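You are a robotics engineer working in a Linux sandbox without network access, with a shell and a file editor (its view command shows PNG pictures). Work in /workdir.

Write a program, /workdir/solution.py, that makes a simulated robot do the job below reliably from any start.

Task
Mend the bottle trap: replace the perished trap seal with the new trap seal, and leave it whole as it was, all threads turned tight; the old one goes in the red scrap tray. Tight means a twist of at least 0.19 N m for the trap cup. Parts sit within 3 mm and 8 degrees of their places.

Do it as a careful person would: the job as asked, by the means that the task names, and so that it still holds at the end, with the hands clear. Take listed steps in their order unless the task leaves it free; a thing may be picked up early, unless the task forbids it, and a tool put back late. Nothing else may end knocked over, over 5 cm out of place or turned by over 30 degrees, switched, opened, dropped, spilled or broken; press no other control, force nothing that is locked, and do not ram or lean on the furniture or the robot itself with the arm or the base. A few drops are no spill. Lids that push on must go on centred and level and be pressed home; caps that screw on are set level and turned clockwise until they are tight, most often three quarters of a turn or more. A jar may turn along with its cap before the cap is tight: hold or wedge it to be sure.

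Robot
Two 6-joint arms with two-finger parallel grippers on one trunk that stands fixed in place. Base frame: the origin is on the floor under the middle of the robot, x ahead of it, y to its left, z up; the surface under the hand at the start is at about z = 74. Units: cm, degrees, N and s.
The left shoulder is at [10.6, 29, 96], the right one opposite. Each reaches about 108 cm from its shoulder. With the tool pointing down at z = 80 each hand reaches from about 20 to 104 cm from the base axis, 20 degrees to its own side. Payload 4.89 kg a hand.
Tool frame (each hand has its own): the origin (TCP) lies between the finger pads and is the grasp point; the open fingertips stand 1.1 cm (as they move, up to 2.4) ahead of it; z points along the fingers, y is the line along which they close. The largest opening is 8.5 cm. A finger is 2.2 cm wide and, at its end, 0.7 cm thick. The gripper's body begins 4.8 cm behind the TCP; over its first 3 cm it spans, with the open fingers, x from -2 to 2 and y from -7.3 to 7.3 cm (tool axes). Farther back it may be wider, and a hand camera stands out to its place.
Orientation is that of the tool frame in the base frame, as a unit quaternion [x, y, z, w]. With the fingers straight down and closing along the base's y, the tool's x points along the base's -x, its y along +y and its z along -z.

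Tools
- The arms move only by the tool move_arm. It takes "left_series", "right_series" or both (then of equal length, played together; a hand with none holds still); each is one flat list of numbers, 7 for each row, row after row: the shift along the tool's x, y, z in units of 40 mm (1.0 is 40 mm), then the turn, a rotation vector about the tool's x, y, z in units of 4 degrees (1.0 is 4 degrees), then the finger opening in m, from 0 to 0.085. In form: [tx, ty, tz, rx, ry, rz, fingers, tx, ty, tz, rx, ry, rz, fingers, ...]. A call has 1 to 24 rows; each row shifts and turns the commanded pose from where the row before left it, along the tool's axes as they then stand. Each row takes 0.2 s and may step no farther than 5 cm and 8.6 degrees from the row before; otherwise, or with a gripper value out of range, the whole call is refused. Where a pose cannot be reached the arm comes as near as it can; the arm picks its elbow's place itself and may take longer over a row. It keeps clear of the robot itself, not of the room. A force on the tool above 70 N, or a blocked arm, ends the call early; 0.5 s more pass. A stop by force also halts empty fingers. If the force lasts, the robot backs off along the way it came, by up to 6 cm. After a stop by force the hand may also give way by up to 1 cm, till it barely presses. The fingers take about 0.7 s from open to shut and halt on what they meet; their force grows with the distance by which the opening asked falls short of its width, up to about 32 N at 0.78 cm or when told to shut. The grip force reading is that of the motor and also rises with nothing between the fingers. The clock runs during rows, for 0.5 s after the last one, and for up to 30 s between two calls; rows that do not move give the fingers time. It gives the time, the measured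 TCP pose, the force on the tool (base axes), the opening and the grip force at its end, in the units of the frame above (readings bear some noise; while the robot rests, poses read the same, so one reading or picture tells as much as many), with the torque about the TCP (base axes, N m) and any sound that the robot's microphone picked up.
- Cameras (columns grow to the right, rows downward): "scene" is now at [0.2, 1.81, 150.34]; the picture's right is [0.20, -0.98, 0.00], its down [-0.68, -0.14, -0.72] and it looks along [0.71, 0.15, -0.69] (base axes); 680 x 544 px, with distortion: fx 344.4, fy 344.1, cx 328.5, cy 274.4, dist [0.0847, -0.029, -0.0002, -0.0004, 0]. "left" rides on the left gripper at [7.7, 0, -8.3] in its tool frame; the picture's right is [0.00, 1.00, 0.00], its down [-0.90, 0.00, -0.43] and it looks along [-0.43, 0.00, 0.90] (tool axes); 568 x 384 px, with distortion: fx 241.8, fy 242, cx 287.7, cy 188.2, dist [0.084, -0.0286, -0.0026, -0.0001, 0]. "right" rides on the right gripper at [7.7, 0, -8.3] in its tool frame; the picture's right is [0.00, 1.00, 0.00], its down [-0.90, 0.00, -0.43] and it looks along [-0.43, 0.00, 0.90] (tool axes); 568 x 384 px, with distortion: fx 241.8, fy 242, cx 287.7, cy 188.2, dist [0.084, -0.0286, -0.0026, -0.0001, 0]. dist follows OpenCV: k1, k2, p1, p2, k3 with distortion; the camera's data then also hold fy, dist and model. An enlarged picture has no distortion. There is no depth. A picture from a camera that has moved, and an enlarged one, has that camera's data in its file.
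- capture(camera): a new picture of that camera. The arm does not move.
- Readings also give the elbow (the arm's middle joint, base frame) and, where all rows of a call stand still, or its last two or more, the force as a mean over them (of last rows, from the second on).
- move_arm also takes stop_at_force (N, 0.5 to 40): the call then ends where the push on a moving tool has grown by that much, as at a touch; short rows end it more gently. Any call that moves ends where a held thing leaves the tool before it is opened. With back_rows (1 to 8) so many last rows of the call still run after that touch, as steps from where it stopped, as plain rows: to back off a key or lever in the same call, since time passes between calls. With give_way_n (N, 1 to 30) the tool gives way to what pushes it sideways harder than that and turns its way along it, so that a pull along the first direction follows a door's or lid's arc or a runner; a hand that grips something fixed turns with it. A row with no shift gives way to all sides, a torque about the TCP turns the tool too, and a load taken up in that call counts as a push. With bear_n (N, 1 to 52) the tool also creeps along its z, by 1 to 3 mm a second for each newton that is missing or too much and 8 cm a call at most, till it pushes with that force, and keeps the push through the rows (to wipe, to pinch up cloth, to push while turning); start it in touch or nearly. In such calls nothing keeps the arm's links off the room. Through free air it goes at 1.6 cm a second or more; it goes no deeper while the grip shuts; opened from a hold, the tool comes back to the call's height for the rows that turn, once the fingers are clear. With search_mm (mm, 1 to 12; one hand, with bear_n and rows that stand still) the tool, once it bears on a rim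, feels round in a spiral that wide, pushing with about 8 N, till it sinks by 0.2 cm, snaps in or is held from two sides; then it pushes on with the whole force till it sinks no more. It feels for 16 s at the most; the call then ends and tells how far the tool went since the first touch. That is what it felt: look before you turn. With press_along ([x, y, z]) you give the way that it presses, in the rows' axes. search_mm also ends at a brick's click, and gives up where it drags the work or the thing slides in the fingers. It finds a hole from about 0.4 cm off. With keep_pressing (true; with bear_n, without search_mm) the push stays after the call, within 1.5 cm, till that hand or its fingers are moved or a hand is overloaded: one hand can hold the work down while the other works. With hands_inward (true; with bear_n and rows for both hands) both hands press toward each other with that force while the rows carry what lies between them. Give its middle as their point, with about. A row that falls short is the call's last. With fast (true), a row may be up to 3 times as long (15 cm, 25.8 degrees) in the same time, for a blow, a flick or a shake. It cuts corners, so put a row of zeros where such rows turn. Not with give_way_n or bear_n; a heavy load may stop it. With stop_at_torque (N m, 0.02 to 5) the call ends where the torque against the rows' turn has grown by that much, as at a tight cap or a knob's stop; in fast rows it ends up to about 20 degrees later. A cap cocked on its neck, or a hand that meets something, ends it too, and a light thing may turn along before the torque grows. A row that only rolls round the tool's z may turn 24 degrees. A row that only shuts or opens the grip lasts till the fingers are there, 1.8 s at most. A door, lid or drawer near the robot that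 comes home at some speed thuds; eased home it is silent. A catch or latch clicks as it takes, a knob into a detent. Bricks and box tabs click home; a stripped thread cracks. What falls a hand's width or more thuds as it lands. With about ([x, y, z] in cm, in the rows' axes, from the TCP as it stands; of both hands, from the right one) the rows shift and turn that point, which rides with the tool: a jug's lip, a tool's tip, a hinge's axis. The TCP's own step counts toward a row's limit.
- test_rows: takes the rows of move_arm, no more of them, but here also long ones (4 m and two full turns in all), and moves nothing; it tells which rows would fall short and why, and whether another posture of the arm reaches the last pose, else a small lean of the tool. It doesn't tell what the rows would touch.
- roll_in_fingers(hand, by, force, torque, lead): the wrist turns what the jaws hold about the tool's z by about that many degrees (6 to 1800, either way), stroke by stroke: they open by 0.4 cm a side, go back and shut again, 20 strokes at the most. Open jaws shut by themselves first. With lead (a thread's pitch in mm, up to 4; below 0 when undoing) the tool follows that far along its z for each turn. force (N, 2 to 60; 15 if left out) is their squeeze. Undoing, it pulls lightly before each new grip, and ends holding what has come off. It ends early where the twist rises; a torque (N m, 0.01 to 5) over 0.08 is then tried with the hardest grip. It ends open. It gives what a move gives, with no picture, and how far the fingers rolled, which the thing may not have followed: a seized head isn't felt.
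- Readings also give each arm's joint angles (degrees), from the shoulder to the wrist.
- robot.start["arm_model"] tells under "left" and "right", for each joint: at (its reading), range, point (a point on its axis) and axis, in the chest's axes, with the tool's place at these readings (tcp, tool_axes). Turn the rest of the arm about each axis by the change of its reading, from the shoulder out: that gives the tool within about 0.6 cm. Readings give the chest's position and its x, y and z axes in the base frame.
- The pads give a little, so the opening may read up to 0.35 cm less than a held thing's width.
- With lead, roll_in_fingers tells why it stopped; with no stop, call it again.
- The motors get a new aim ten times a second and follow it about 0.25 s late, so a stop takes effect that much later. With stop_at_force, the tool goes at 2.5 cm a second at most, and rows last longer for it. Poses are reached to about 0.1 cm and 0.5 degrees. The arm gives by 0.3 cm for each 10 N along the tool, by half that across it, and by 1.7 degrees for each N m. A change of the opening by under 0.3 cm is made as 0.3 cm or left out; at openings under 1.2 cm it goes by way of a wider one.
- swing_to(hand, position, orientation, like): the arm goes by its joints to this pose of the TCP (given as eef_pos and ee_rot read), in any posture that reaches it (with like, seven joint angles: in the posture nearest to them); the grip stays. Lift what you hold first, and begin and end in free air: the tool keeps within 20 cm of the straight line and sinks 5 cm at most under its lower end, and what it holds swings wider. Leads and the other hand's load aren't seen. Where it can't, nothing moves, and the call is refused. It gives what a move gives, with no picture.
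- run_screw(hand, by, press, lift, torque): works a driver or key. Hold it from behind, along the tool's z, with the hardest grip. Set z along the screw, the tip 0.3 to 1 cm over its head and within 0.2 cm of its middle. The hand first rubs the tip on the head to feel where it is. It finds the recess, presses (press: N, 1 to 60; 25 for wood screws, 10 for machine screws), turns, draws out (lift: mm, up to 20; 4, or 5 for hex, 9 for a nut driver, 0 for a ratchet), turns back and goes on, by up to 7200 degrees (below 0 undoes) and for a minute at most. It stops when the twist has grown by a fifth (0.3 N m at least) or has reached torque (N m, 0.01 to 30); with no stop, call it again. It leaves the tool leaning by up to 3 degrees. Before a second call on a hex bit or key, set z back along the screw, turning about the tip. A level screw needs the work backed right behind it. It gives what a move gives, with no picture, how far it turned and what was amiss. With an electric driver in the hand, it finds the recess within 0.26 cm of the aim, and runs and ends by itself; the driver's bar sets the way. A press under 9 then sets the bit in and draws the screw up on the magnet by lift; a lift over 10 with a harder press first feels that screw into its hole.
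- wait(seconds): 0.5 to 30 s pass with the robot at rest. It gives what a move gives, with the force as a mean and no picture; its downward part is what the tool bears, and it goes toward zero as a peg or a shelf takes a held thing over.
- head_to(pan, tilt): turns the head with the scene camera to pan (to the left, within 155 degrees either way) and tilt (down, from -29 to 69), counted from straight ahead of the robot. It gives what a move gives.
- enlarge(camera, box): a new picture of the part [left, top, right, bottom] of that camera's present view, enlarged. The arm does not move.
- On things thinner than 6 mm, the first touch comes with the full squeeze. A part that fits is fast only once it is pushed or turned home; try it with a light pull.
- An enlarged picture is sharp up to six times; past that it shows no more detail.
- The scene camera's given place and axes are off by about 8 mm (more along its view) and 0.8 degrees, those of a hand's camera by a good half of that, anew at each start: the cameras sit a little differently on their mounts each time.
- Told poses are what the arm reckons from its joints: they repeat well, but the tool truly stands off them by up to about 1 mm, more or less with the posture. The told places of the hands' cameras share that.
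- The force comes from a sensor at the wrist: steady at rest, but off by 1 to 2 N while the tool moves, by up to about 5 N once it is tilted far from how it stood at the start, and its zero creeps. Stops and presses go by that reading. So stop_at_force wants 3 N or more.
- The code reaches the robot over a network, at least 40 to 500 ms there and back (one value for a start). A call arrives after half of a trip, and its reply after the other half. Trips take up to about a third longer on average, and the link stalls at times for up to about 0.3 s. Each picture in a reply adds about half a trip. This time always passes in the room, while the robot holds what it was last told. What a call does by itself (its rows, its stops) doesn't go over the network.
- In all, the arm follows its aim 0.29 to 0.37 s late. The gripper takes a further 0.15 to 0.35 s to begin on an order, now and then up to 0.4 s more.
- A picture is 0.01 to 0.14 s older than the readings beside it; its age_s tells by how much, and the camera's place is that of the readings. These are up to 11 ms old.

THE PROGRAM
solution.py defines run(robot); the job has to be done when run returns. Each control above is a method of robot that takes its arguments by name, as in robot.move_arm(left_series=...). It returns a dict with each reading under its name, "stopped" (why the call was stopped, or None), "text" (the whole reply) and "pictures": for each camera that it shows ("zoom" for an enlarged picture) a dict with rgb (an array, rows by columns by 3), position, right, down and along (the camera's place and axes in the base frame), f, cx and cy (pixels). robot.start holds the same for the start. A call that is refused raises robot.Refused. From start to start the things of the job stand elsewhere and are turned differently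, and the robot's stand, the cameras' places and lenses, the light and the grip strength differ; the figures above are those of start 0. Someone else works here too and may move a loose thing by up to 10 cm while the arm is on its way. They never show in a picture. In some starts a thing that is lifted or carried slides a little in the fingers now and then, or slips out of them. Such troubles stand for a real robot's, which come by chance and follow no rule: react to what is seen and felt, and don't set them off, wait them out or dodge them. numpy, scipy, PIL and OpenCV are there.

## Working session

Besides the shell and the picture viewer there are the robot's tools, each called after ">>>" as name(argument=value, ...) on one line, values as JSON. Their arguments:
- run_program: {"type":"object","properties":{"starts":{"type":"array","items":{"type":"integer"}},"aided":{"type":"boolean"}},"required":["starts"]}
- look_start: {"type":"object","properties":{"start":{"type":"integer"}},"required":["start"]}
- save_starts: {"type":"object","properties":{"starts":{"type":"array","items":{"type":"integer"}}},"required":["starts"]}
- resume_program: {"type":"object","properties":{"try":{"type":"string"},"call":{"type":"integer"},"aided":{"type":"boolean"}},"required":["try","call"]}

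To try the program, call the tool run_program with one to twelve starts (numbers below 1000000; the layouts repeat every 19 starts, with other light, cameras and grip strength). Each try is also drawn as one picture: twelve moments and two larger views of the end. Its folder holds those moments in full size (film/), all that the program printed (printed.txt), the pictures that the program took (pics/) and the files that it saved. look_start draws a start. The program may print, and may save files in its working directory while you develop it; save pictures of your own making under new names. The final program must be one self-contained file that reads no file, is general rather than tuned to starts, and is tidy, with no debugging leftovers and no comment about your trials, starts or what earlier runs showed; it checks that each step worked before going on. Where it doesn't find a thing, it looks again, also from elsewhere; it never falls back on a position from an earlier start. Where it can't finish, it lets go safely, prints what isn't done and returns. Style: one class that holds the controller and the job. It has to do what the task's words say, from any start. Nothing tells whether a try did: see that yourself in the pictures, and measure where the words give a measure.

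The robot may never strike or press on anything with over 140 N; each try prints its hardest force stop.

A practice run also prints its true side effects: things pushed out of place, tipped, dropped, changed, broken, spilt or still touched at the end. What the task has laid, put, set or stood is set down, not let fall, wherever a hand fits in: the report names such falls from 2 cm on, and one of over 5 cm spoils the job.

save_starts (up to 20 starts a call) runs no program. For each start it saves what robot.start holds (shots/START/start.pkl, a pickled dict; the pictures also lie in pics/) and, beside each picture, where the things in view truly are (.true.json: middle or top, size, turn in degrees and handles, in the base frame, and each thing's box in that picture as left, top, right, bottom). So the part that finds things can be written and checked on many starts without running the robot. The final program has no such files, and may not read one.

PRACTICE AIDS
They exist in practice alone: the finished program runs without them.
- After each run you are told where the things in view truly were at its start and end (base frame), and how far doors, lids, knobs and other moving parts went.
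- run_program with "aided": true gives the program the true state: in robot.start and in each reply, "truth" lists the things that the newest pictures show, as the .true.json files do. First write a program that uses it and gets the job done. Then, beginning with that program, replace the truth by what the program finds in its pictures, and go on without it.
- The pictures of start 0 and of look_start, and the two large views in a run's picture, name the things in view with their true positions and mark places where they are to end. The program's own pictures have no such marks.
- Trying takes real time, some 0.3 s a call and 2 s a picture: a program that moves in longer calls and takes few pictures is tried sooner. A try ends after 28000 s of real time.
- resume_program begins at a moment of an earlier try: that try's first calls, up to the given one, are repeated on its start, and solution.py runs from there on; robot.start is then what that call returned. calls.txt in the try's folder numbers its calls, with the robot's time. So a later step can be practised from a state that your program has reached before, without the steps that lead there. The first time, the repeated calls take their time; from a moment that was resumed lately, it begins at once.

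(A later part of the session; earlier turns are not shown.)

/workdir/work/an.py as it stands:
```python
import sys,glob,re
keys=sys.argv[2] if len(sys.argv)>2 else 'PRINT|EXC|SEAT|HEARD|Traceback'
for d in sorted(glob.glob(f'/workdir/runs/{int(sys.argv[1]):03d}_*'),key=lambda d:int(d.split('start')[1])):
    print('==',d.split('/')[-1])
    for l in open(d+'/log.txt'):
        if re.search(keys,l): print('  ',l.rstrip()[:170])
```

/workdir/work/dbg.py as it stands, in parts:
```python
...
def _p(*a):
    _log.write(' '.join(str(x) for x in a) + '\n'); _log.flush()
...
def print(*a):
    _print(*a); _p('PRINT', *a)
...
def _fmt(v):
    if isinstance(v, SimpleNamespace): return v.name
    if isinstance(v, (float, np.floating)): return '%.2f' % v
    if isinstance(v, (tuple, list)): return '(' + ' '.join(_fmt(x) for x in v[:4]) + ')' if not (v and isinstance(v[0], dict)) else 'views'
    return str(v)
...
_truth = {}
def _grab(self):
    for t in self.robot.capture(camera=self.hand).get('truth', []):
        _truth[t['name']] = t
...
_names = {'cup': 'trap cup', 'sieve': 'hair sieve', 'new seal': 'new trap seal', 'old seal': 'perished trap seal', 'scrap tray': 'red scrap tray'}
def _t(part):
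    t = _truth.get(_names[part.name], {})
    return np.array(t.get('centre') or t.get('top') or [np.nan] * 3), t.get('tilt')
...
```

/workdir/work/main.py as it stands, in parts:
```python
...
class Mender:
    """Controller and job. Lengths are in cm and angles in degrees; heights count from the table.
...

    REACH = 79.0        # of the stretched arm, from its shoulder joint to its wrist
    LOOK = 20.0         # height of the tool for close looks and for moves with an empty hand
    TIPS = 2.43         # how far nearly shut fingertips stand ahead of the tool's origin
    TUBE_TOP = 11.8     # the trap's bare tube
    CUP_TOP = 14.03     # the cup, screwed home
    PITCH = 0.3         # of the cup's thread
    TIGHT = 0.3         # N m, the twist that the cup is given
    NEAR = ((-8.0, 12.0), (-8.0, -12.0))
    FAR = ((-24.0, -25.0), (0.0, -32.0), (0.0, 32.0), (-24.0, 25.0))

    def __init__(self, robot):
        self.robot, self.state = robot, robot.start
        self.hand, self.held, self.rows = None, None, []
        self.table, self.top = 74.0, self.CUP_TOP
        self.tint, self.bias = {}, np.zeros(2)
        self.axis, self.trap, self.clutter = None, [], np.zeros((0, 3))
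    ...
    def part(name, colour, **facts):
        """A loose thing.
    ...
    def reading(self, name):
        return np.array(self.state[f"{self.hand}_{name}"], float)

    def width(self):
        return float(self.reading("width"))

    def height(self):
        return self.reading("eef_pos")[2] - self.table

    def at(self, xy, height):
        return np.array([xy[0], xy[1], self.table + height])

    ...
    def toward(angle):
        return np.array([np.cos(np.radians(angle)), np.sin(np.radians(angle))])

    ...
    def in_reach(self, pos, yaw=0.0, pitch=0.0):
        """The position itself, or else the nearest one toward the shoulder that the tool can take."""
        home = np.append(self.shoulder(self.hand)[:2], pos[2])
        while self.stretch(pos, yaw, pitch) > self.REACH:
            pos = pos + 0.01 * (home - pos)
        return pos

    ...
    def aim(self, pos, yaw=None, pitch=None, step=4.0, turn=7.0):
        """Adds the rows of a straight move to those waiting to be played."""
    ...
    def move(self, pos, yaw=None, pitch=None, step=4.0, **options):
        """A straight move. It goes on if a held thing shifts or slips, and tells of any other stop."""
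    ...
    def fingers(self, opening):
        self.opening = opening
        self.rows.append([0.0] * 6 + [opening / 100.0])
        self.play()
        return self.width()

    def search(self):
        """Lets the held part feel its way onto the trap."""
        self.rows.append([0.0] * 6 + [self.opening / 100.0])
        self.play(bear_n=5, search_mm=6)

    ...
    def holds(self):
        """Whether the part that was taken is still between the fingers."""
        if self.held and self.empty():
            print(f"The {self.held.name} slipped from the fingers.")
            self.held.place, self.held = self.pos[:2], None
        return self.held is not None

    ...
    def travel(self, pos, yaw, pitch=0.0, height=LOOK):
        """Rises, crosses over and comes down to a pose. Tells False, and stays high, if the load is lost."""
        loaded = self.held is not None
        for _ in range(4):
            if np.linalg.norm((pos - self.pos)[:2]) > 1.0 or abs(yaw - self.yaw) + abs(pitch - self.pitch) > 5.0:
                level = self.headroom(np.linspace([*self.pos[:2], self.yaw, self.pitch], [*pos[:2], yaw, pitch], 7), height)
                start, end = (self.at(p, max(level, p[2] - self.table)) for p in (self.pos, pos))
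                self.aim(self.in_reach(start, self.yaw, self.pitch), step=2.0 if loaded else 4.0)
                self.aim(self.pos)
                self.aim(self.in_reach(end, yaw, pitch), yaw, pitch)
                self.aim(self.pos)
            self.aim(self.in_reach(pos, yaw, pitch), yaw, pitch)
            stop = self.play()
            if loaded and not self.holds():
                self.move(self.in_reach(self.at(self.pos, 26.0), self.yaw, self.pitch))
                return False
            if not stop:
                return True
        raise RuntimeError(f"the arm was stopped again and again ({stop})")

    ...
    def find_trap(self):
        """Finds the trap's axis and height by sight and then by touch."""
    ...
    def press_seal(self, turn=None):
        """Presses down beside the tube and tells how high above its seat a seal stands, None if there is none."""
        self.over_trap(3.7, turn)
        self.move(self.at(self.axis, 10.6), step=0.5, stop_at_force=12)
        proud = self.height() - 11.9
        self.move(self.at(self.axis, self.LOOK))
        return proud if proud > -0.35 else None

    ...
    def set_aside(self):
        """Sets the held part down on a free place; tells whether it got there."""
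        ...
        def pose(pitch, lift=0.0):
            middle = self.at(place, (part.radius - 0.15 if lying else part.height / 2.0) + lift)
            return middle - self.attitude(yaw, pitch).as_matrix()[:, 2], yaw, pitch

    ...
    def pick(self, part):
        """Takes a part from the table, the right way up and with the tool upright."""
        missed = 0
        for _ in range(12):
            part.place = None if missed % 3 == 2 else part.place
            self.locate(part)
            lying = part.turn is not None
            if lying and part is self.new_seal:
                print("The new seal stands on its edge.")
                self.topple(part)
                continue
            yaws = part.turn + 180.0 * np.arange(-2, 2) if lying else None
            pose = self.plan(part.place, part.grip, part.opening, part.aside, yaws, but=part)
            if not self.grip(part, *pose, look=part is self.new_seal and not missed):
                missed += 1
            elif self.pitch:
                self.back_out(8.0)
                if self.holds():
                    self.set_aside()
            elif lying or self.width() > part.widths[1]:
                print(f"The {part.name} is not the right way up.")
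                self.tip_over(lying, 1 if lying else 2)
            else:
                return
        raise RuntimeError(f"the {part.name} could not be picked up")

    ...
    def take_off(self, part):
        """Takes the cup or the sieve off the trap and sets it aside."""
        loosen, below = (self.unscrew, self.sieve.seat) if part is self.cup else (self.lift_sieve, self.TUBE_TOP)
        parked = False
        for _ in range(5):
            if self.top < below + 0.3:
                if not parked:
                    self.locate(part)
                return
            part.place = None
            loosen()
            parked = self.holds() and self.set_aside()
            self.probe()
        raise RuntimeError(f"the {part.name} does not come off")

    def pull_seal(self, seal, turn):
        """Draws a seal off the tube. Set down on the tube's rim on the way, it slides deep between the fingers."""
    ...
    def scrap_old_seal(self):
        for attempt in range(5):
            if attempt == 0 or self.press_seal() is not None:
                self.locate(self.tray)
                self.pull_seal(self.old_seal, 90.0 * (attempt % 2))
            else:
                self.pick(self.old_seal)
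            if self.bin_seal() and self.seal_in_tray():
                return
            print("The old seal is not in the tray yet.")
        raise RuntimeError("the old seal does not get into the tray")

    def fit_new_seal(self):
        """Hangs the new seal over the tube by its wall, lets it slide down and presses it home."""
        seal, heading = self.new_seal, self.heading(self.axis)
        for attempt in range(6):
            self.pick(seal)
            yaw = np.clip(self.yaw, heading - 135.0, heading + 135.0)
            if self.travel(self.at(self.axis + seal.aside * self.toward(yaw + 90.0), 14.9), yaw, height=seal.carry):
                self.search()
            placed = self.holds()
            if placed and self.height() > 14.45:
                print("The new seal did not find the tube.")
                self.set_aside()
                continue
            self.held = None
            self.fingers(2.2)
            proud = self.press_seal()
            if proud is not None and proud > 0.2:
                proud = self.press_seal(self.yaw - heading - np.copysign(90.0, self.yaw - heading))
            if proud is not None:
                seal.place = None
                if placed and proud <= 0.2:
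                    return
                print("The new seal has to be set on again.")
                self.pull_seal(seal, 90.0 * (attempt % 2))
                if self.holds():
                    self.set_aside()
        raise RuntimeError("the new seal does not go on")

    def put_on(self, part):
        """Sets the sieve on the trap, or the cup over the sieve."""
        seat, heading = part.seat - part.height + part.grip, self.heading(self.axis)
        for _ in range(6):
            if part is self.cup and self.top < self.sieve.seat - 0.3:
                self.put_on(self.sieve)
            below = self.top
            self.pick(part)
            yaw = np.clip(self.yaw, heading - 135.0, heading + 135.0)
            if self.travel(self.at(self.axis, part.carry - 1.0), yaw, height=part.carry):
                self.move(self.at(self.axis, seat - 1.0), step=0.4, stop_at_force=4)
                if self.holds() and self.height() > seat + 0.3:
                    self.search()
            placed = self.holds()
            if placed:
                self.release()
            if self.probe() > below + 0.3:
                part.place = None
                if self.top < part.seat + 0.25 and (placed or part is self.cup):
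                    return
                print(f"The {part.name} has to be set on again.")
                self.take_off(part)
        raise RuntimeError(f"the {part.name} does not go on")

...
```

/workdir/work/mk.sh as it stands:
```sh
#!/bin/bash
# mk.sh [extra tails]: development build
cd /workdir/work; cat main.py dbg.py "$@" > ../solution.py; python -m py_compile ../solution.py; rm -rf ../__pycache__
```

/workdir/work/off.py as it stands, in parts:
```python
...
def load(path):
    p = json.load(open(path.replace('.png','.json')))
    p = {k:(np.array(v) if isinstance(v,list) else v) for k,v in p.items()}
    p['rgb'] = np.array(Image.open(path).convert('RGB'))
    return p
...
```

```bash
cd /workdir; tail -5 runs/054_start145/calls.txt | tr '\n' ' '; grep find_trap runs/054_start145/log.txt;  awk '/DROP.*new/{f=1} f{print} /SEAT new/{exit}' runs/054_start137/log.txt | grep -v "spot\|empty\|guesses\|ERR" | cut -c1-190 | sed 's/stopped in row//; s/; the commanded pose is now the measured//'; grep -A12 "DROP.*sieve" runs/054_start137/log.txt | head -0;  grep "STOP.*left the" runs/054_start137/log.txt | tail -2 | sed 's/stopped in row//; s/; the commanded pose is now the measured//'
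cat > work/h2.py <<'EOF'


def run(robot):
    _p(robot.start['text'])
EOF
work/mk.sh h2.py
```

```text
230 455.3 s capture 231 459.4 s move_arm 232 460.7 s move_arm 233 462.2 s move_arm 234 463.7 s move_arm   63.1 find_trap -> None right axis [73.52  5.  ] table 74.04 clutter 1531 pipe [ 7.39 -8.81] tray [ 76.83 -22.72] seal [84.88  4.24]
   DROP 296.2 new seal 6
   DROP at [ 13.93 -22.5    0.4 ] tilt 0
PRINT The new seal slipped from the fingers.
 311.7 press_seal -> None 
 319.0 on_edge views new seal [74.92 13.9 ] -> None 
 319.0 sight new seal [74.92 13.9 ] -> False [74.92 13.9 ] None bias [-0.08  0.1 ]
 344.4 sight new seal [87.51 -7.56] -> True [87.33 -7.47] None bias [-0.07  0.15]
 344.4 plan [87.33 -7.47] 2.88 3.00 1.83 None -> ([88.16 -5.79 76.9 ] -38.29 15.00) 
 357.3 grip new seal [88.16 -5.79 76.9 ] -38.29 15.00 -> True h 2.88 w 0.84 ff 27.9 yaw -38
 358.6 free_place new seal (15.00) -> ([58.15 27.86] -30.93) 
 366.1 lower [59.09 29.43 76.9 ] -30.93 15.00 -> True h 3.10 w 0.76 ff 27.6 yaw -31
 378.6 sight new seal [58.15 27.86] -> True [57.94 27.67] None bias [-0.07  0.17]
 378.6 plan [57.94 27.67] 2.88 3.00 1.83 None -> ([56.16 27.23 76.9 ] 103.86 0.00) 
 388.7 grip new seal [56.16 27.23 76.9 ] 103.86 0.00 -> True h 2.86 w 1.00 ff 27.4 yaw 104
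   HEARD 391.8 ['heard: thud']
   STOP 391.8  13 (left hand): the held thing left the tool  0.0 at [-6.36  3.21 16.58]
PRINT The new seal slipped from the fingers.
 406.9 press_seal -> None 
 414.4 on_edge views new seal [67.11 18.21] -> ([64.86 28.21] 315) 
 414.4 sight new seal [67.11 18.21] -> True [64.86 28.21] 315 bias [-0.07  0.17]
PRINT The new seal stands on its edge.
 414.4 plan [66.98 30.33] 5.40 0.00 -> ([66.98 30.33 79.42] -118.47 0.00) 
 436.1 sight new seal [64.86 28.21] -> True [64.88 28.96] None bias [-0.09  0.12]
 436.1 plan [64.88 28.96] 2.88 3.00 1.83 None -> ([63.12 28.48 76.9 ] 105.25 0.00) 
 446.5 grip new seal [63.12 28.48 76.9 ] 105.25 0.00 -> True h 2.87 w 0.96 ff 27.6 yaw 105
   HEARD 449.1 ['heard: thud']
   STOP 449.1  11 (left hand): the held thing left the tool  0.0 at [-5.96  6.39 16.43]
PRINT The new seal slipped from the fingers.
 464.5 press_seal -> None 
 480.4 sight new seal [67.51 21.39] -> True [65.9  27.24] None bias [-0.03  0.11]
 480.4 plan [65.9  27.24] 2.88 3.00 1.83 None -> ([64.12 26.81 76.9 ] 103.59 0.00) 
 490.4 grip new seal [64.12 26.81 76.9 ] 103.59 0.00 -> True h 2.94 w 0.96 ff 27.2 yaw 104
   HEARD 493.2 ['heard: thud']
   STOP 493.2  12 (left hand): the held thing left the tool  0.0 at [-3.25  1.94 16.46]
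PRINT The new seal slipped from the fingers.
 508.2 press_seal -> None 
 515.5 on_edge views new seal [70.22 16.94] -> None 
 525.0 sight new seal [70.22 16.94] -> True [63.45 28.23] None bias [-0.06  0.11]
 525.0 plan [63.45 28.23] 2.88 3.00 1.83 None -> ([61.67 27.77 76.9 ] 104.52 0.00) 
 535.1 grip new seal [61.67 27.77 76.9 ] 104.52 0.00 -> True h 2.85 w 1.04 ff 28.1 yaw 105
   STOP 551.8  1 (left hand): it sank and bears again, or is held from two sides; the commanded pose 1.0 at [-1.66 -0.25 14.22]
 551.8 search -> None h 14.22 w 1.00 ff 27.8 yaw 101
 562.1 press_seal -> -0.04 
   SEAT new seal [ 0.13 -0.    9.2 ] tilt 0
   STOP 493.2  12 (left hand): the held thing left the tool  0.0 at [-3.25  1.94 16.46]
   STOP 652.5  14 (left hand): the held thing left the tool  2.64 at [-2.73 15.88 17.95]
```

>>> resume_program(try="054_start145", call=231, aided=true)

```text
start 145: the program ran to its end; ended at 460 s after 0 calls; force stops 0; side effects: hk seal old was dropped, not set down; picture: runs/055_start145/film.png
truly, at the start (base frame, cm): new trap seal middle [84.2, 4.2, 74.4], turned -89.0 degrees; trap cup middle [73.5, 5.0, 84.7], turned -90.0 degrees; red scrap tray top [76.5, -22.0, 74.4], turned -90.0 degrees; scrap tray middle [76.5, -22.0, 75.2], turned -90.0 degrees
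truly, at the end (base frame, cm): new trap seal middle [83.2, 7.8, 74.4], turned 85.0 degrees; hair sieve middle [65.4, -8.8, 75.9], turned -91.0 degrees; trap cup middle [61.3, 1.8, 77.3], turned -67.0 degrees; leaflet middle [106.7, 10.4, 87.3], turned -90.0 degrees; scrap tray middle [76.5, -22.1, 75.2], turned -90.0 degrees
```

```bash
cd /workdir; cat runs/055_start145/log.txt | grep -v "^left\|truth" | cut -c1-400 | head -20; python - <<'EOF'
import pickle
s=pickle.load(open('/workdir/shots/0/start.pkl','rb'))
print(s['arm_model']['right']['range'])
EOF
```

```text
t: 459.4
right_eef_pos: [80.5, 4.11, 93.96]
right_ee_rot: [-0.48, 0.876, -0.02, -0.035]
right_force: [0.7, 0.1, -0.5]
right_torque: [-0.01, 0.13, 0.03]
right_width: 3.67
right_finger_force: 0.1
right_joint angles: [23.7, 71.3, 0.0, 5.2, 72.7, 92.7, -33.6]
right_elbow: [42.61, -25.19, 109.62]
right hand out of reach, approached as far as the arm can: row 14 (row 14: joint 3 at its end (1 is at the shoulder); short by 0.3 cm and 7.0 degrees)
right joints allow a turn about the tool's z of: [200.0, -140.0]
chest position: [0.01, -0.0, 96.01]
chest axes: [[1.0, 0.0, 0.0], [0.0, 1.0, 0.0], [0.0, 0.0, 1.0]]
head pan, tilt: [3.0, 33.5]
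[[-170.0, 170.0], [-95.0, 112.0], [0.0, 0.0], [2.0, 164.0], [-66.0, 273.0], [-170.0, 170.0], [-175.0, 175.0]]
```

```bash
cd /workdir/work; python - <<'EOF'
s=open('main.py').read()
def rep(a,b):
    global s
    assert s.count(a)==1,(s.count(a),a)
    s=s.replace(a,b)
rep('''                self.aim(self.in_reach(end, yaw, pitch), yaw, pitch)
                self.aim(self.pos)
''','''                for pose in np.linspace([*self.pos, self.yaw, self.pitch], [*end, yaw, pitch], 5 if pitch or self.pitch else 2)[1:]:
                    self.aim(self.in_reach(pose[:3], *pose[3:]), *pose[3:])
                self.aim(self.pos)
''')
rep('''    NEAR = (''','''    TRIES = 12          # at a step that goes amiss
    NEAR = (''')
rep('''        for _ in range(12):
            part.place = None if missed''','''        for _ in range(self.TRIES):
            part.place = None if missed''')
rep('''        parked = False
        for _ in range(5):''','''        parked = False
        for _ in range(self.TRIES):''')
rep("for attempt in range(5):","for attempt in range(self.TRIES):")
rep("for attempt in range(6):","for attempt in range(self.TRIES):")
rep('''        for _ in range(6):
            if part is self.cup''','''        for _ in range(self.TRIES):
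            if part is self.cup''')
open('main.py','w').write(s)
EOF
./mk.sh
```

```text
(no output)
```

>>> run_program(starts=[148,149,150,151,152,153,154,155,156,157,158,159], aided=true)

```text
start 148: the program ran to its end; ended at 699 s after 349 calls; force stops 0; side effects: none; picture: runs/056_start148/film.png
truly, at the start (base frame, cm): new trap seal middle [64.0, -8.1, 74.4], turned -121.0 degrees; trap cup middle [68.5, 5.0, 84.7], turned -90.0 degrees; red scrap tray top [71.5, -22.0, 74.4], turned -90.0 degrees; scrap tray middle [71.5, -22.0, 75.2], turned -90.0 degrees
truly, at the end (base frame, cm): new trap seal middle [68.5, 5.0, 83.2], turned -121.0 degrees; trap cup middle [68.5, 5.0, 84.8], turned -85.0 degrees; perished trap seal middle [71.5, -22.0, 74.8], turned -88.0 degrees; red scrap tray top [71.5, -22.0, 74.4], turned -90.0 degrees; leaflet middle [97.4, 11.0, 87.3], turned -85.0 degrees; scrap tray middle [71.5, -22.0, 75.2], turned -90.0 degrees
The old seal slipped from the fingers.
The old seal is not in the tray yet.
The old seal slipped from the fingers.
The old seal is not in the tray yet.
The cup slipped from the fingers.
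The cup slipped from the fingers.
The trap is mended.

start 149: the program ran to its end; ended at 657 s after 321 calls; force stops 0; side effects: none; picture: runs/056_start149/film.png
truly, at the start (base frame, cm): new trap seal middle [52.5, 6.8, 74.4], turned -164.0 degrees; trap cup middle [63.5, 5.0, 84.7], turned -90.0 degrees; red scrap tray top [66.5, -22.0, 74.4], turned -90.0 degrees; scrap tray middle [66.5, -22.0, 75.2], turned -90.0 degrees
truly, at the end (base frame, cm): new trap seal middle [63.6, 5.1, 83.2], turned 180.0 degrees; trap cup middle [63.5, 5.0, 84.8], turned 158.0 degrees; perished trap seal middle [66.5, -22.2, 74.8], turned -97.0 degrees; red scrap tray top [66.5, -22.0, 74.4], turned -90.0 degrees; leaflet middle [93.8, -2.8, 87.3], turned -105.0 degrees; scrap tray middle [66.5, -22.0, 75.2], turned -90.0 degrees
The cup was not where it had been seen.
The trap is mended.

start 150: the program ran to its end; ended at 509 s after 270 calls; force stops 0; side effects: none; picture: runs/056_start150/film.png
truly, at the start (base frame, cm): new trap seal middle [63.7, 28.0, 74.4], turned 17.0 degrees; trap cup middle [68.5, 20.0, 84.7], turned -90.0 degrees; red scrap tray top [71.4, 3.1, 74.4], turned 124.0 degrees
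truly, at the end (base frame, cm): trap cup middle [68.5, 20.0, 84.8], turned -63.0 degrees; perished trap seal middle [71.4, 2.9, 74.8], turned -51.0 degrees; red scrap tray top [71.4, 3.1, 74.4], turned 124.0 degrees; scrap tray middle [71.4, 3.1, 75.2], turned 124.0 degrees; leaflet middle [96.8, 22.8, 87.3], turned -84.0 degrees
The sieve was not where it had been seen.
The trap is mended.

start 151: the program ran to its end; ended at 531 s after 270 calls; force stops 0; side effects: none; picture: runs/056_start151/film.png
truly, at the start (base frame, cm): new trap seal middle [69.3, 2.2, 74.4], turned -106.0 degrees; trap cup middle [73.5, 15.0, 84.7], turned -90.0 degrees; red scrap tray top [76.5, -12.0, 74.4], turned -90.0 degrees
truly, at the end (base frame, cm): trap cup middle [73.5, 15.0, 84.8], turned -59.0 degrees; perished trap seal middle [76.5, -12.1, 74.8], turned -89.0 degrees; red scrap tray top [76.5, -12.0, 74.4], turned -90.0 degrees; leaflet middle [103.8, 6.6, 87.3], turned -107.0 degrees; scrap tray middle [76.5, -12.0, 75.2], turned -90.0 degrees
The new seal was not where it had been seen.
The trap is mended.

start 152: the program ran to its end; ended at 448 s after 250 calls; force stops 0; side effects: none; picture: runs/056_start152/film.png
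truly, at the start (base frame, cm): new trap seal middle [79.0, 31.3, 74.4], turned 6.0 degrees; trap cup middle [78.5, 20.0, 84.7], turned -90.0 degrees; red scrap tray top [81.5, -7.0, 74.4], turned -90.0 degrees; scrap tray middle [81.5, -7.0, 75.2], turned -90.0 degrees
truly, at the end (base frame, cm): trap cup middle [78.5, 20.0, 84.8], turned -57.0 degrees; perished trap seal middle [81.7, -7.1, 74.8], turned -100.0 degrees; red scrap tray top [81.5, -7.0, 74.4], turned -90.0 degrees; leaflet middle [105.2, 11.6, 87.3], turned -76.0 degrees; scrap tray middle [81.5, -7.0, 75.2], turned -90.0 degrees
The trap is mended.

start 153: the program ran to its end; ended at 503 s after 256 calls; force stops 0; side effects: none; picture: runs/056_start153/film.png
truly, at the start (base frame, cm): new trap seal middle [54.4, -6.5, 74.4], turned 73.0 degrees; trap cup middle [58.5, 5.0, 84.7], turned -90.0 degrees; red scrap tray top [61.5, -22.0, 74.4], turned -90.0 degrees; scrap tray middle [61.5, -22.0, 75.2], turned -90.0 degrees
truly, at the end (base frame, cm): new trap seal middle [58.4, 5.1, 83.2], turned 89.0 degrees; trap cup middle [58.5, 5.0, 84.8], turned -70.0 degrees; perished trap seal middle [61.6, -22.1, 74.8], turned -84.0 degrees; red scrap tray top [61.5, -22.0, 74.4], turned -90.0 degrees; leaflet middle [80.7, -2.7, 87.3], turned -92.0 degrees; scrap tray middle [61.5, -22.0, 75.2], turned -90.0 degrees
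The trap is mended.

start 154: the program ran to its end; ended at 441 s after 214 calls; force stops 1, the hardest at 70 N; side effects: none; picture: runs/056_start154/film.png
truly, at the start (base frame, cm): new trap seal middle [55.0, -7.4, 74.4], turned -87.0 degrees; trap cup middle [63.5, 10.0, 84.7], turned -90.0 degrees; red scrap tray top [66.5, -17.0, 74.4], turned -90.0 degrees; scrap tray middle [66.5, -17.0, 75.2], turned -90.0 degrees
truly, at the end (base frame, cm): new trap seal middle [63.0, 10.6, 85.3], turned -166.0 degrees; hair sieve middle [60.6, 25.7, 75.9], turned -125.0 degrees; trap cup middle [48.5, 4.5, 77.3], turned -74.0 degrees; perished trap seal middle [66.4, -17.3, 74.8], turned -142.0 degrees; red scrap tray top [66.5, -17.0, 74.4], turned -90.0 degrees; leaflet middle [88.0, 12.5, 87.3], turned -79.0 degrees; scrap tray middle [66.5, -17.0, 75.2], turned -90.0 degrees
The old seal slipped from the fingers.
The old seal is not in the tray yet.
The new seal slipped from the fingers.
The new seal has to be set on again.
The new seal slipped from the fingers.
The new seal has to be set on again.
Stopped: the arm did not get where it was sent (stopped in row 2 (left hand): the force on the tool passed its limit at 70 N (the readings are from after the stop); the commanded pose is now the measured one). Not done: fit the new seal, put the sieve back, screw the cup on tight.

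start 155: the program ran to its end; ended at 501 s after 271 calls; force stops 0; side effects: none; picture: runs/056_start155/film.png
truly, at the start (base frame, cm): new trap seal middle [78.6, -13.7, 74.4], turned 85.0 degrees; trap cup middle [78.5, 0.0, 84.7], turned -90.0 degrees; red scrap tray top [81.5, -27.0, 74.4], turned -90.0 degrees
truly, at the end (base frame, cm): new trap seal middle [78.5, 0.0, 83.2], turned 91.0 degrees; trap cup middle [78.5, 0.0, 84.8], turned -56.0 degrees; perished trap seal middle [81.6, -27.1, 74.8], turned -89.0 degrees; red scrap tray top [81.5, -27.0, 74.4], turned -90.0 degrees; scrap tray middle [81.5, -27.0, 75.2], turned -90.0 degrees; leaflet middle [113.6, 1.2, 87.3], turned -79.0 degrees
The sieve was not where it had been seen.
The trap is mended.

start 156: the program ran to its end; ended at 541 s after 297 calls; force stops 0; side effects: none; picture: runs/056_start156/film.png
truly, at the start (base frame, cm): new trap seal middle [75.2, -0.1, 74.4], turned 176.0 degrees; trap cup middle [73.5, 15.0, 84.7], turned -90.0 degrees; red scrap tray top [64.7, -5.8, 74.4], turned -86.0 degrees; scrap tray middle [64.7, -5.8, 75.2], turned -86.0 degrees
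truly, at the end (base frame, cm): trap cup middle [73.5, 15.0, 84.8], turned 165.0 degrees; perished trap seal middle [64.7, -6.0, 74.8], turned -89.0 degrees; red scrap tray top [64.7, -5.8, 74.4], turned -86.0 degrees; scrap tray middle [64.7, -5.8, 75.2], turned -86.0 degrees; leaflet middle [105.5, 7.6, 87.3], turned -105.0 degrees
The sieve was not where it had been seen.
The trap is mended.

start 157: the program ran to its end; ended at 616 s after 300 calls; force stops 0; side effects: none; picture: runs/056_start157/film.png
truly, at the start (base frame, cm): new trap seal middle [72.7, -1.3, 74.4], turned 137.0 degrees; trap cup middle [63.5, 10.0, 84.7], turned -90.0 degrees; red scrap tray top [66.5, -17.0, 74.4], turned -90.0 degrees; scrap tray middle [66.5, -17.0, 75.2], turned -90.0 degrees
truly, at the end (base frame, cm): trap cup middle [63.5, 10.0, 84.8], turned -67.0 degrees; perished trap seal middle [66.6, -17.1, 74.8], turned -95.0 degrees; red scrap tray top [66.5, -17.0, 74.4], turned -90.0 degrees; leaflet middle [93.5, 18.0, 87.3], turned -94.0 degrees; scrap tray middle [66.5, -17.0, 75.2], turned -90.0 degrees
The new seal slipped from the fingers.
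The new seal has to be set on again.
The new seal slipped from the fingers.
The trap is mended.

start 158: the program ran to its end; ended at 530 s after 273 calls; force stops 0; side effects: none; picture: runs/056_start158/film.png
truly, at the start (base frame, cm): new trap seal middle [62.8, 3.8, 74.4], turned -92.0 degrees; trap cup middle [73.5, 10.0, 84.7], turned -90.0 degrees; red scrap tray top [76.5, -17.0, 74.4], turned -90.0 degrees; scrap tray middle [76.5, -17.0, 75.2], turned -90.0 degrees
truly, at the end (base frame, cm): trap cup middle [73.5, 10.0, 84.8], turned -57.0 degrees; perished trap seal middle [77.0, -17.1, 74.8], turned -152.0 degrees; red scrap tray top [76.5, -17.0, 74.4], turned -90.0 degrees; leaflet middle [107.3, 10.5, 87.3], turned -83.0 degrees; scrap tray middle [76.5, -17.0, 75.2], turned -90.0 degrees
The old seal slipped from the fingers.
The old seal is not in the tray yet.
The trap is mended.

start 159: the program ran to its end; ended at 555 s after 272 calls; force stops 0; side effects: none; picture: runs/056_start159/film.png
truly, at the start (base frame, cm): new trap seal middle [48.5, -1.4, 74.4], turned 109.0 degrees; trap cup middle [58.5, 0.0, 84.7], turned -90.0 degrees; red scrap tray top [61.5, -27.0, 74.4], turned -90.0 degrees; scrap tray middle [61.5, -27.0, 75.2], turned -90.0 degrees; leaflet middle [81.4, -13.5, 87.3], turned -96.0 degrees
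truly, at the end (base frame, cm): new trap seal middle [58.5, 0.0, 83.2], turned 110.0 degrees; trap cup middle [58.5, 0.0, 84.8], turned -64.0 degrees; perished trap seal middle [61.6, -26.9, 74.8], turned -82.0 degrees; red scrap tray top [61.5, -27.0, 74.4], turned -90.0 degrees; leaflet middle [81.4, -13.5, 87.3], turned -96.0 degrees; scrap tray middle [61.5, -27.0, 75.2], turned -90.0 degrees
The cup was not where it had been seen.
The trap is mended.
```

```bash
cd /workdir; for s in 154 157; do echo == $s; awk '/seal_in_tray -> True/{f=1} f{print} /SEAT new/{exit}' runs/056_start$s/log.txt | grep -v "spot\|empty\|guesses\|plan\|free_pl" | cut -c1-190 | sed 's/stopped in row//; s/; the commanded[a-z ]*//'; done; python work/an.py 56 'PRINT The.*slipped' >/dev/null; for d in runs/056_*; do grep -B2 -H "PRINT The.*slipped" $d/log.txt | grep "STOP\|PRINT" | sed 's/runs.056_//; s/.log.txt//; s/stopped in row//; s/(.*measured o*//' | awk '/STOP/{l=$0; next} {print l, $3, $4}' ; done
```

```text
== 154
 267.5 seal_in_tray -> True 
 278.3 sight new seal [55.29 -7.03] -> True [54.9  -7.44] None bias [0.54 0.11]
   ERR new seal [-0.1  -0.04] z 74.4 tilt 0
 290.0 grip new seal [56.09 -8.82 76.89] -139.29 0.00 -> True h 2.93 w 0.99 ff 44.2 yaw -139
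   STOP 295.3  1 (left hand): the held thing left the tool0.0 at [ 1.2  -1.36 14.61]
 295.3 search -> None h 14.61 w 0.00 ff 33.1 yaw -139
PRINT The new seal slipped from the fingers.
 306.4 press_seal -> 0.36 
 316.6 press_seal -30.00 -> 2.65 
PRINT The new seal has to be set on again.
   STOP 329.0  2 (left hand): the held thing left the tool3.49 at [ 0.02 -0.04 14.29]
 331.7 pull_seal new seal 0.00 -> None h 16.56 w 3.49 ff 0.1 yaw -17
PRINT The new seal slipped from the fingers.
 346.8 on_edge views new seal [63.52  9.98] -> None 
 346.8 sight new seal [63.52  9.98] -> False [63.52  9.98] None bias [0.54 0.11]
 378.4 sight new seal [76.4   8.95] -> True [76.57  9.33] None bias [0.39 0.12]
   ERR new seal [-0.03 -0.07] z 74.8 tilt 169
 391.6 grip new seal [75.65 10.91 76.89] 30.00 0.00 -> True h 2.88 w 1.04 ff 43.7 yaw 30
   STOP 401.3  1 (left hand): it sank and bears again, or is held from two sides1.04 at [-1.04  1.82 14.21]
 401.3 search -> None h 14.21 w 1.04 ff 44.1 yaw 29
 411.9 press_seal -> 1.14 
 422.3 press_seal -43.38 -> 2.62 
PRINT The new seal has to be set on again.
   STOP 437.6  2 (left hand): the force on the tool passed its limit at 70 N (the readings are from  3.96 at [-0.32  0.2  12.2 ]
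EXC in pull_seal
PRINT Stopped: the arm did not get where it was sent ( 2 (left hand): the force on the tool passed its limit at 70 N (the readings are from after the stop)
== 157
 226.2 seal_in_tray -> True 
 238.5 sight new seal [72.8  -1.38] -> True [72.63 -1.25] None bias [-0.19 -0.27]
   ERR new seal [-0.07  0.05] z 74.4 tilt 0
 252.2 grip new seal [74.09 -0.15 76.9 ] -53.34 0.00 -> True h 2.86 w 1.00 ff 36.2 yaw -53
   STOP 257.6  1 (left hand): the held thing left the tool0.0 at [ 1.45  1.05 14.37]
 257.6 search -> None h 14.37 w 0.00 ff 26.7 yaw -53
PRINT The new seal slipped from the fingers.
 269.2 press_seal -> -0.04 
PRINT The new seal has to be set on again.
   STOP 281.3  2 (left hand): the held thing left the tool3.56 at [ 0.02  0.02 14.42]
 284.1 pull_seal new seal 0.00 -> None h 16.53 w 3.56 ff 1.4 yaw -17
 291.0 lower [51.25 20.29 76.9 ] -10.25 0.00 -> True h 2.29 w 3.56 ff 2.1 yaw -10
 305.9 sight new seal [51.25 20.29] -> True [51.1  20.32] None bias [-0.21 -0.29]
   ERR new seal [0.   0.02] z 74.4 tilt 0
 317.5 grip new seal [52.76 19.54 76.9 ] -115.24 0.00 -> True h 2.88 w 1.00 ff 37.0 yaw -115
   STOP 319.1  5 (left hand): the held thing left the tool0.0 at [-10.74   9.55  10.73]
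PRINT The new seal slipped from the fingers.
 336.5 press_seal -> None 
 345.7 sight new seal [52.77 19.55] -> True [51.42 19.55] None bias [-0.18 -0.28]
   ERR new seal [0.02 0.05] z 74.4 tilt 0
 356.9 grip new seal [49.6  19.42 76.9 ] 93.93 0.00 -> True h 2.88 w 0.96 ff 36.8 yaw 94
 378.9 search -> None h 14.20 w 0.96 ff 36.5 yaw 91
 390.7 press_seal -> -0.03 
   SEAT new seal [-0.01 -0.    9.2 ] tilt 0
start148-   STOP 216.3  1  3.52 at [-0.04  0.01 16.51] old seal
start148-   STOP 216.3  1  3.52 at [-0.04  0.01 16.51] old seal
start148-   STOP 455.7  6  0.0 at [-15.25   5.57  14.31] cup slipped
start148-   STOP 494.6  6  3.48 at [-14.52   6.53  14.76] cup slipped
start154-   STOP 207.9  2  3.49 at [-0.05  0.01 14.46] old seal
start154-   STOP 295.3  1  0.0 at [ 1.2  -1.36 14.61] new seal
start154-   STOP 329.0  2  3.49 at [ 0.02 -0.04 14.29] new seal
start157-   STOP 257.6  1  0.0 at [ 1.45  1.05 14.37] new seal
start157-   STOP 319.1  5  0.0 at [-10.74   9.55  10.73] new seal
start158-   STOP 193.5  2  3.51 at [-0.04  0.01 14.42] old seal
```

View /workdir/runs/056_start154/film.png

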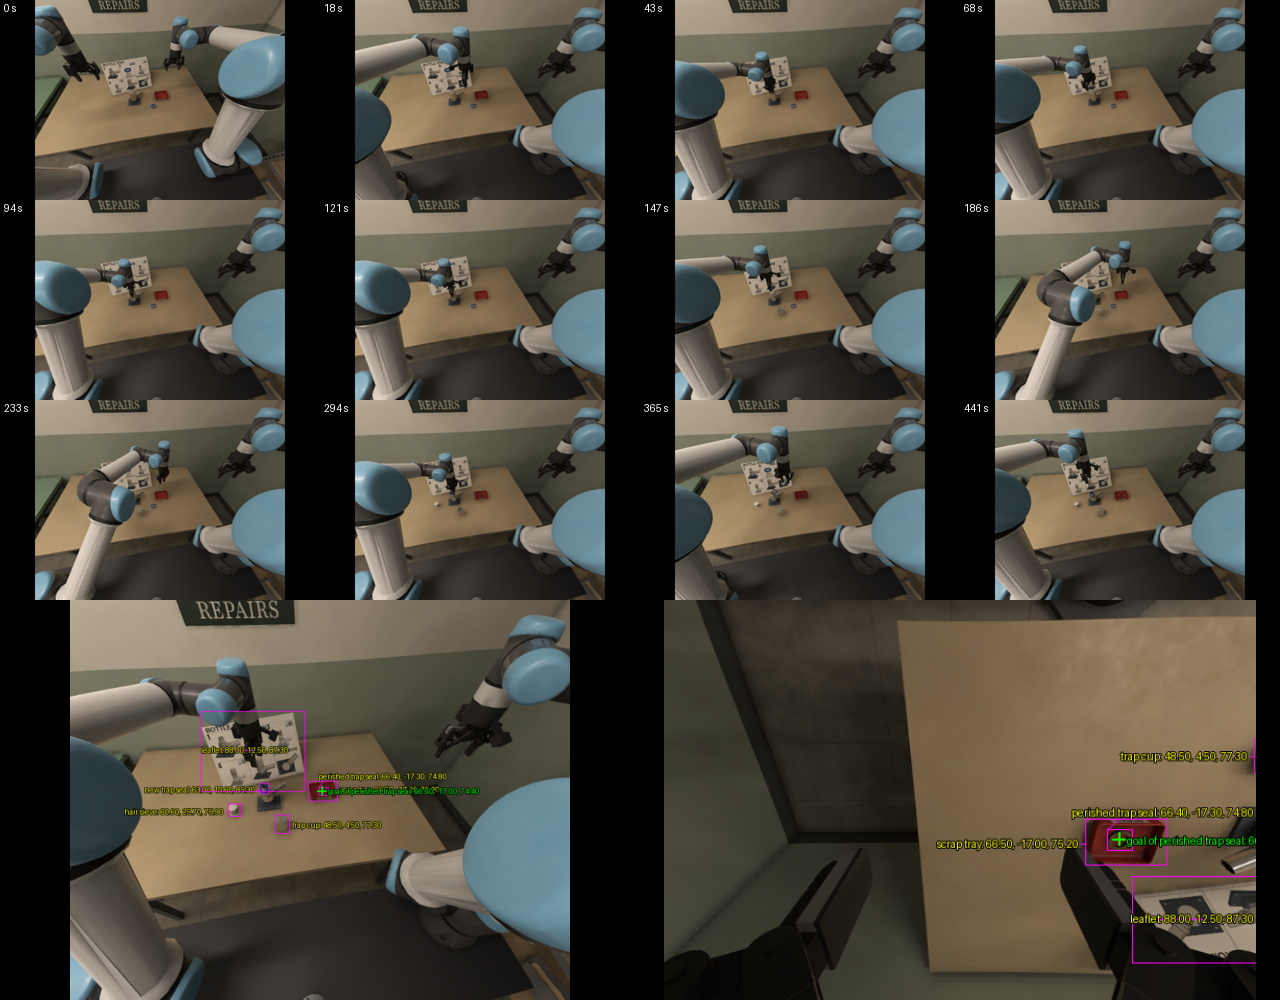

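```bash
cd /workdir/work; cat > h4.py <<'EOF'

# ---- seal fitting experiments
_rng = np.random.default_rng()
def _tr(m):
    _truth.pop(_names['new seal'], None); _grab(m); p, t = _t(m.new_seal)
    return p - [*m.axis, m.table], t
def _off(m, c, yaw):
    d = m.reading('eef_pos')[:2] - c
    return np.array([d @ m.toward(yaw), d @ m.toward(yaw + 90), m.height()])
def _f(m, yaw):
    f = m.reading('force'); return np.array([f[:2] @ m.toward(yaw), f[:2] @ m.toward(yaw + 90), f[2]])
def hang(m, method, yaw, err):
    out = m.toward(yaw + 90); c = m.axis + err[0] * m.toward(yaw) + err[1] * out
    seal = m.new_seal; note = []
    if method in (0, 1):
        if not m.travel(m.at(c + 1.83 * out, 14.9), yaw, height=seal.carry): return None
        m.search(); note.append(_off(m, m.axis, yaw))
        if method == 1 and m.holds():
            p = m.reading('eef_pos')[:2]
            m.move(m.at(p, 14.27)); 
            m.move(m.at(p - 0.8 * out, 14.27), step=0.06, stop_at_force=3); note += [_off(m, m.axis, yaw), _f(m, yaw)]
    else:
        if not m.travel(m.at(c + 2.3 * out, 15.2), yaw, height=seal.carry): return None
        m.move(m.at(c + 2.3 * out, 14.27), step=0.2); note += [_off(m, m.axis, yaw), _f(m, yaw)]
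        m.move(m.at(c + 1.1 * out, 14.27), step=0.06, stop_at_force=3); note += [_off(m, m.axis, yaw), _f(m, yaw)]
    return note
def run(robot):
    m = Mender(robot)
    try:
        m.find_trap(); m.take_off(m.cup); m.take_off(m.sieve); m.scrap_old_seal()
        seal, heading = m.new_seal, m.heading(m.axis)
        for k in range(12):
            method = METHODS[k % len(METHODS)]; seal.grip = GRIP[method]
            err = _rng.uniform(-0.3, 0.3, 2)
            m.pick(seal); seal.grip = 2.88
            yaw = np.clip(m.yaw, heading - 135.0, heading + 135.0)
            note = hang(m, method, yaw, err)
            if note is None: _p('RES', method, 'slip in carry'); continue
            held = m.holds(); w = m.width()
            m.held = None; m.fingers(2.2); m.move(m.at(m.pos, 17.0))
            after = _tr(m)
            proud = m.press_seal()
            _p('RES', method, 'err', err, 'held', held, w, *note, 'after', *after, 'proud', _fmt(proud))
            if proud is None: continue
            seal.place = None
            for a in range(6):
                m.pull_seal(seal, 90.0 * (a % 2))
                if m.holds():
                    m.set_aside(); break
                if m.press_seal() is None: break
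    except Exception:
        _p(_tb.format_exc())
METHODS = [0, 1, 2, 3]
GRIP = {0: 2.88, 1: 2.88, 2: 2.88, 3: 2.73}
EOF
./mk.sh h4.py
```

```text
(no output)
```

>>> run_program(starts=[100,103,104,107,110,112,115,116], aided=true)

```text
start 100: the program ran to its end; ended at 546 s after 260 calls; force stops 0; side effects: none; picture: runs/057_start100/film.png
truly, at the start (base frame, cm): new trap seal middle [72.7, -1.3, 74.4], turned 137.0 degrees; trap cup middle [63.5, 10.0, 84.7], turned -90.0 degrees; red scrap tray top [66.5, -17.0, 74.4], turned -90.0 degrees; scrap tray middle [66.5, -17.0, 75.2], turned -90.0 degrees
truly, at the end (base frame, cm): new trap seal middle [81.4, 8.5, 76.3], turned -5.0 degrees; hair sieve middle [66.3, 25.7, 75.9], turned -65.0 degrees; trap cup middle [48.5, 4.6, 77.3], turned -75.0 degrees; perished trap seal middle [66.6, -17.0, 74.8], turned -95.0 degrees; red scrap tray top [66.5, -17.0, 74.4], turned -90.0 degrees
The new seal slipped from the fingers.

start 103: the program ran to its end; ended at 1162 s after 615 calls; force stops 0; side effects: none; picture: runs/057_start103/film.png
truly, at the start (base frame, cm): new trap seal middle [59.8, 27.0, 74.4], turned -28.0 degrees; trap cup middle [63.5, 15.0, 84.7], turned -90.0 degrees; red scrap tray top [66.5, -12.0, 74.4], turned -90.0 degrees; scrap tray middle [66.5, -12.0, 75.2], turned -90.0 degrees
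truly, at the end (base frame, cm): new trap seal middle [51.3, 24.8, 74.4], turned -50.0 degrees; hair sieve middle [71.4, 28.9, 75.9], turned -97.0 degrees; trap cup middle [48.5, 9.5, 77.3], turned -71.0 degrees; perished trap seal middle [66.7, -12.1, 74.8], turned -93.0 degrees; red scrap tray top [66.5, -12.0, 74.4], turned -90.0 degrees; scrap tray middle [66.5, -12.0, 75.2], turned -90.0 degrees; leaflet middle [96.9, 27.1, 87.3], turned -92.0 degrees
The new seal slipped from the fingers.
The new seal stands on its edge.
The new seal was not where it had been seen.
The new seal slipped from the fingers.

start 104: the program ran to its end; ended at 509 s after 246 calls; force stops 1, the hardest at 70 N; side effects: hk seal new is still touched; picture: runs/057_start104/film.png
truly, at the start (base frame, cm): new trap seal middle [87.3, 23.6, 74.4], turned 39.0 degrees; trap cup middle [78.5, 20.0, 84.7], turned -90.0 degrees; red scrap tray top [84.2, 5.7, 74.4], turned 41.0 degrees
truly, at the end (base frame, cm): new trap seal middle [77.5, 20.9, 85.0], turned 95.0 degrees; hair sieve middle [75.6, 35.9, 75.9], turned -70.0 degrees; trap cup middle [63.5, 14.7, 77.3], turned -67.0 degrees; perished trap seal middle [84.3, 5.6, 74.8], turned -151.0 degrees; red scrap tray top [84.2, 5.7, 74.4], turned 41.0 degrees; scrap tray middle [84.2, 5.7, 75.2], turned 41.0 degrees; leaflet middle [107.7, 17.9, 87.3], turned -101.0 degrees
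The new seal slipped from the fingers.

start 107: the program ran to its end; ended at 1018 s after 529 calls; force stops 0; side effects: none; picture: runs/057_start107/film.png
truly, at the start (base frame, cm): new trap seal middle [84.2, 4.2, 74.4], turned -89.0 degrees; trap cup middle [73.5, 5.0, 84.7], turned -90.0 degrees; red scrap tray top [76.5, -22.0, 74.4], turned -90.0 degrees; scrap tray middle [76.5, -22.0, 75.2], turned -90.0 degrees
truly, at the end (base frame, cm): new trap seal middle [65.9, -9.0, 74.4], turned -122.0 degrees; hair sieve middle [54.7, 11.9, 75.9], turned -78.0 degrees; trap cup middle [58.1, -0.2, 77.3], turned -66.0 degrees; perished trap seal middle [76.6, -22.0, 74.8], turned -92.0 degrees; red scrap tray top [76.5, -22.0, 74.4], turned -90.0 degrees; scrap tray middle [76.5, -22.0, 75.2], turned -90.0 degrees; leaflet middle [106.7, 10.4, 87.3], turned -90.0 degrees
The new seal slipped from the fingers.

start 110: the program ran to its end; ended at 857 s after 427 calls; force stops 1, the hardest at 70 N; side effects: hk seal new is still touched; picture: runs/057_start110/film.png
truly, at the start (base frame, cm): new trap seal middle [64.0, -8.1, 74.4], turned -121.0 degrees; trap cup middle [68.5, 5.0, 84.7], turned -90.0 degrees; red scrap tray top [71.5, -22.0, 74.4], turned -90.0 degrees; scrap tray middle [71.5, -22.0, 75.2], turned -90.0 degrees
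truly, at the end (base frame, cm): new trap seal middle [69.2, 4.9, 85.9], turned -142.0 degrees; hair sieve middle [49.7, -1.8, 75.9], turned -98.0 degrees; trap cup middle [53.4, 10.5, 77.3], turned -85.0 degrees; red scrap tray top [71.5, -22.0, 74.4], turned -90.0 degrees; leaflet middle [97.4, 11.1, 87.3], turned -85.0 degrees; scrap tray middle [71.5, -22.0, 75.2], turned -90.0 degrees
The new seal was not where it had been seen.
The new seal slipped from the fingers.
The new seal slipped from the fingers.

start 112: the program ran to its end; ended at 1312 s after 534 calls; force stops 0; side effects: none; picture: runs/057_start112/film.png
truly, at the start (base frame, cm): new trap seal middle [63.7, 28.0, 74.4], turned 17.0 degrees; trap cup middle [68.5, 20.0, 84.7], turned -90.0 degrees; red scrap tray top [71.4, 3.1, 74.4], turned 124.0 degrees; scrap tray middle [71.4, 3.1, 75.2], turned 124.0 degrees
truly, at the end (base frame, cm): new trap seal middle [56.2, 30.2, 74.4], turned 138.0 degrees; hair sieve middle [76.5, 34.0, 75.9], turned -100.0 degrees; trap cup middle [53.4, 14.8, 77.3], turned -68.0 degrees; perished trap seal middle [71.4, 3.0, 74.8], turned -50.0 degrees; red scrap tray top [71.4, 3.1, 74.4], turned 124.0 degrees; scrap tray middle [71.4, 3.1, 75.2], turned 124.0 degrees; leaflet middle [96.8, 22.8, 87.3], turned -84.0 degrees
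The new seal was not where it had been seen.
The new seal slipped from the fingers.

start 115: the program ran to its end; ended at 1255 s after 568 calls; force stops 0; side effects: none; picture: runs/057_start115/film.png
truly, at the start (base frame, cm): new trap seal middle [54.4, -6.5, 74.4], turned 73.0 degrees; trap cup middle [58.5, 5.0, 84.7], turned -90.0 degrees; red scrap tray top [61.5, -22.0, 74.4], turned -90.0 degrees; scrap tray middle [61.5, -22.0, 75.2], turned -90.0 degrees; leaflet middle [80.7, -2.7, 87.3], turned -92.0 degrees
truly, at the end (base frame, cm): new trap seal middle [58.5, 5.0, 87.7], turned 50.0 degrees; hair sieve middle [39.7, -1.8, 75.9], turned -98.0 degrees; trap cup middle [43.4, 10.4, 77.3], turned -79.0 degrees; perished trap seal middle [61.3, -22.2, 74.8], turned 170.0 degrees; red scrap tray top [61.5, -22.0, 74.4], turned -90.0 degrees; leaflet middle [80.7, -2.7, 87.3], turned -92.0 degrees; scrap tray middle [61.5, -22.0, 75.2], turned -90.0 degrees
The old seal slipped from the fingers.
The old seal is not in the tray yet.
The new seal was not where it had been seen.
The new seal slipped from the fingers.
The new seal slipped from the fingers.
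The new seal slipped from the fingers.
The new seal slipped from the fingers.
The new seal was not where it had been seen.
The new seal slipped from the fingers.
The new seal slipped from the fingers.
The new seal slipped from the fingers.

start 116: the program ran to its end; ended at 1198 s after 550 calls; force stops 0; side effects: none; picture: runs/057_start116/film.png
truly, at the start (base frame, cm): new trap seal middle [55.0, -7.4, 74.4], turned -87.0 degrees; trap cup middle [63.5, 10.0, 84.7], turned -90.0 degrees; red scrap tray top [66.5, -17.0, 74.4], turned -90.0 degrees; scrap tray middle [66.5, -17.0, 75.2], turned -90.0 degrees
truly, at the end (base frame, cm): new trap seal middle [64.1, 12.1, 84.4], turned 158.0 degrees; hair sieve middle [60.7, 25.8, 75.9], turned -76.0 degrees; trap cup middle [48.4, 4.5, 77.3], turned -77.0 degrees; perished trap seal middle [66.4, -17.4, 74.8], turned -95.0 degrees; red scrap tray top [66.5, -17.0, 74.4], turned -90.0 degrees; leaflet middle [88.6, 12.5, 87.3], turned -81.0 degrees; scrap tray middle [66.5, -17.0, 75.2], turned -90.0 degrees
The cup slipped from the fingers.
The new seal slipped from the fingers.
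The new seal slipped from the fingers.
The new seal slipped from the fingers.
The new seal slipped from the fingers.
The new seal slipped from the fingers.
The new seal stands on its edge.
The new seal slipped from the fingers.
The new seal slipped from the fingers.
The new seal slipped from the fingers.
```

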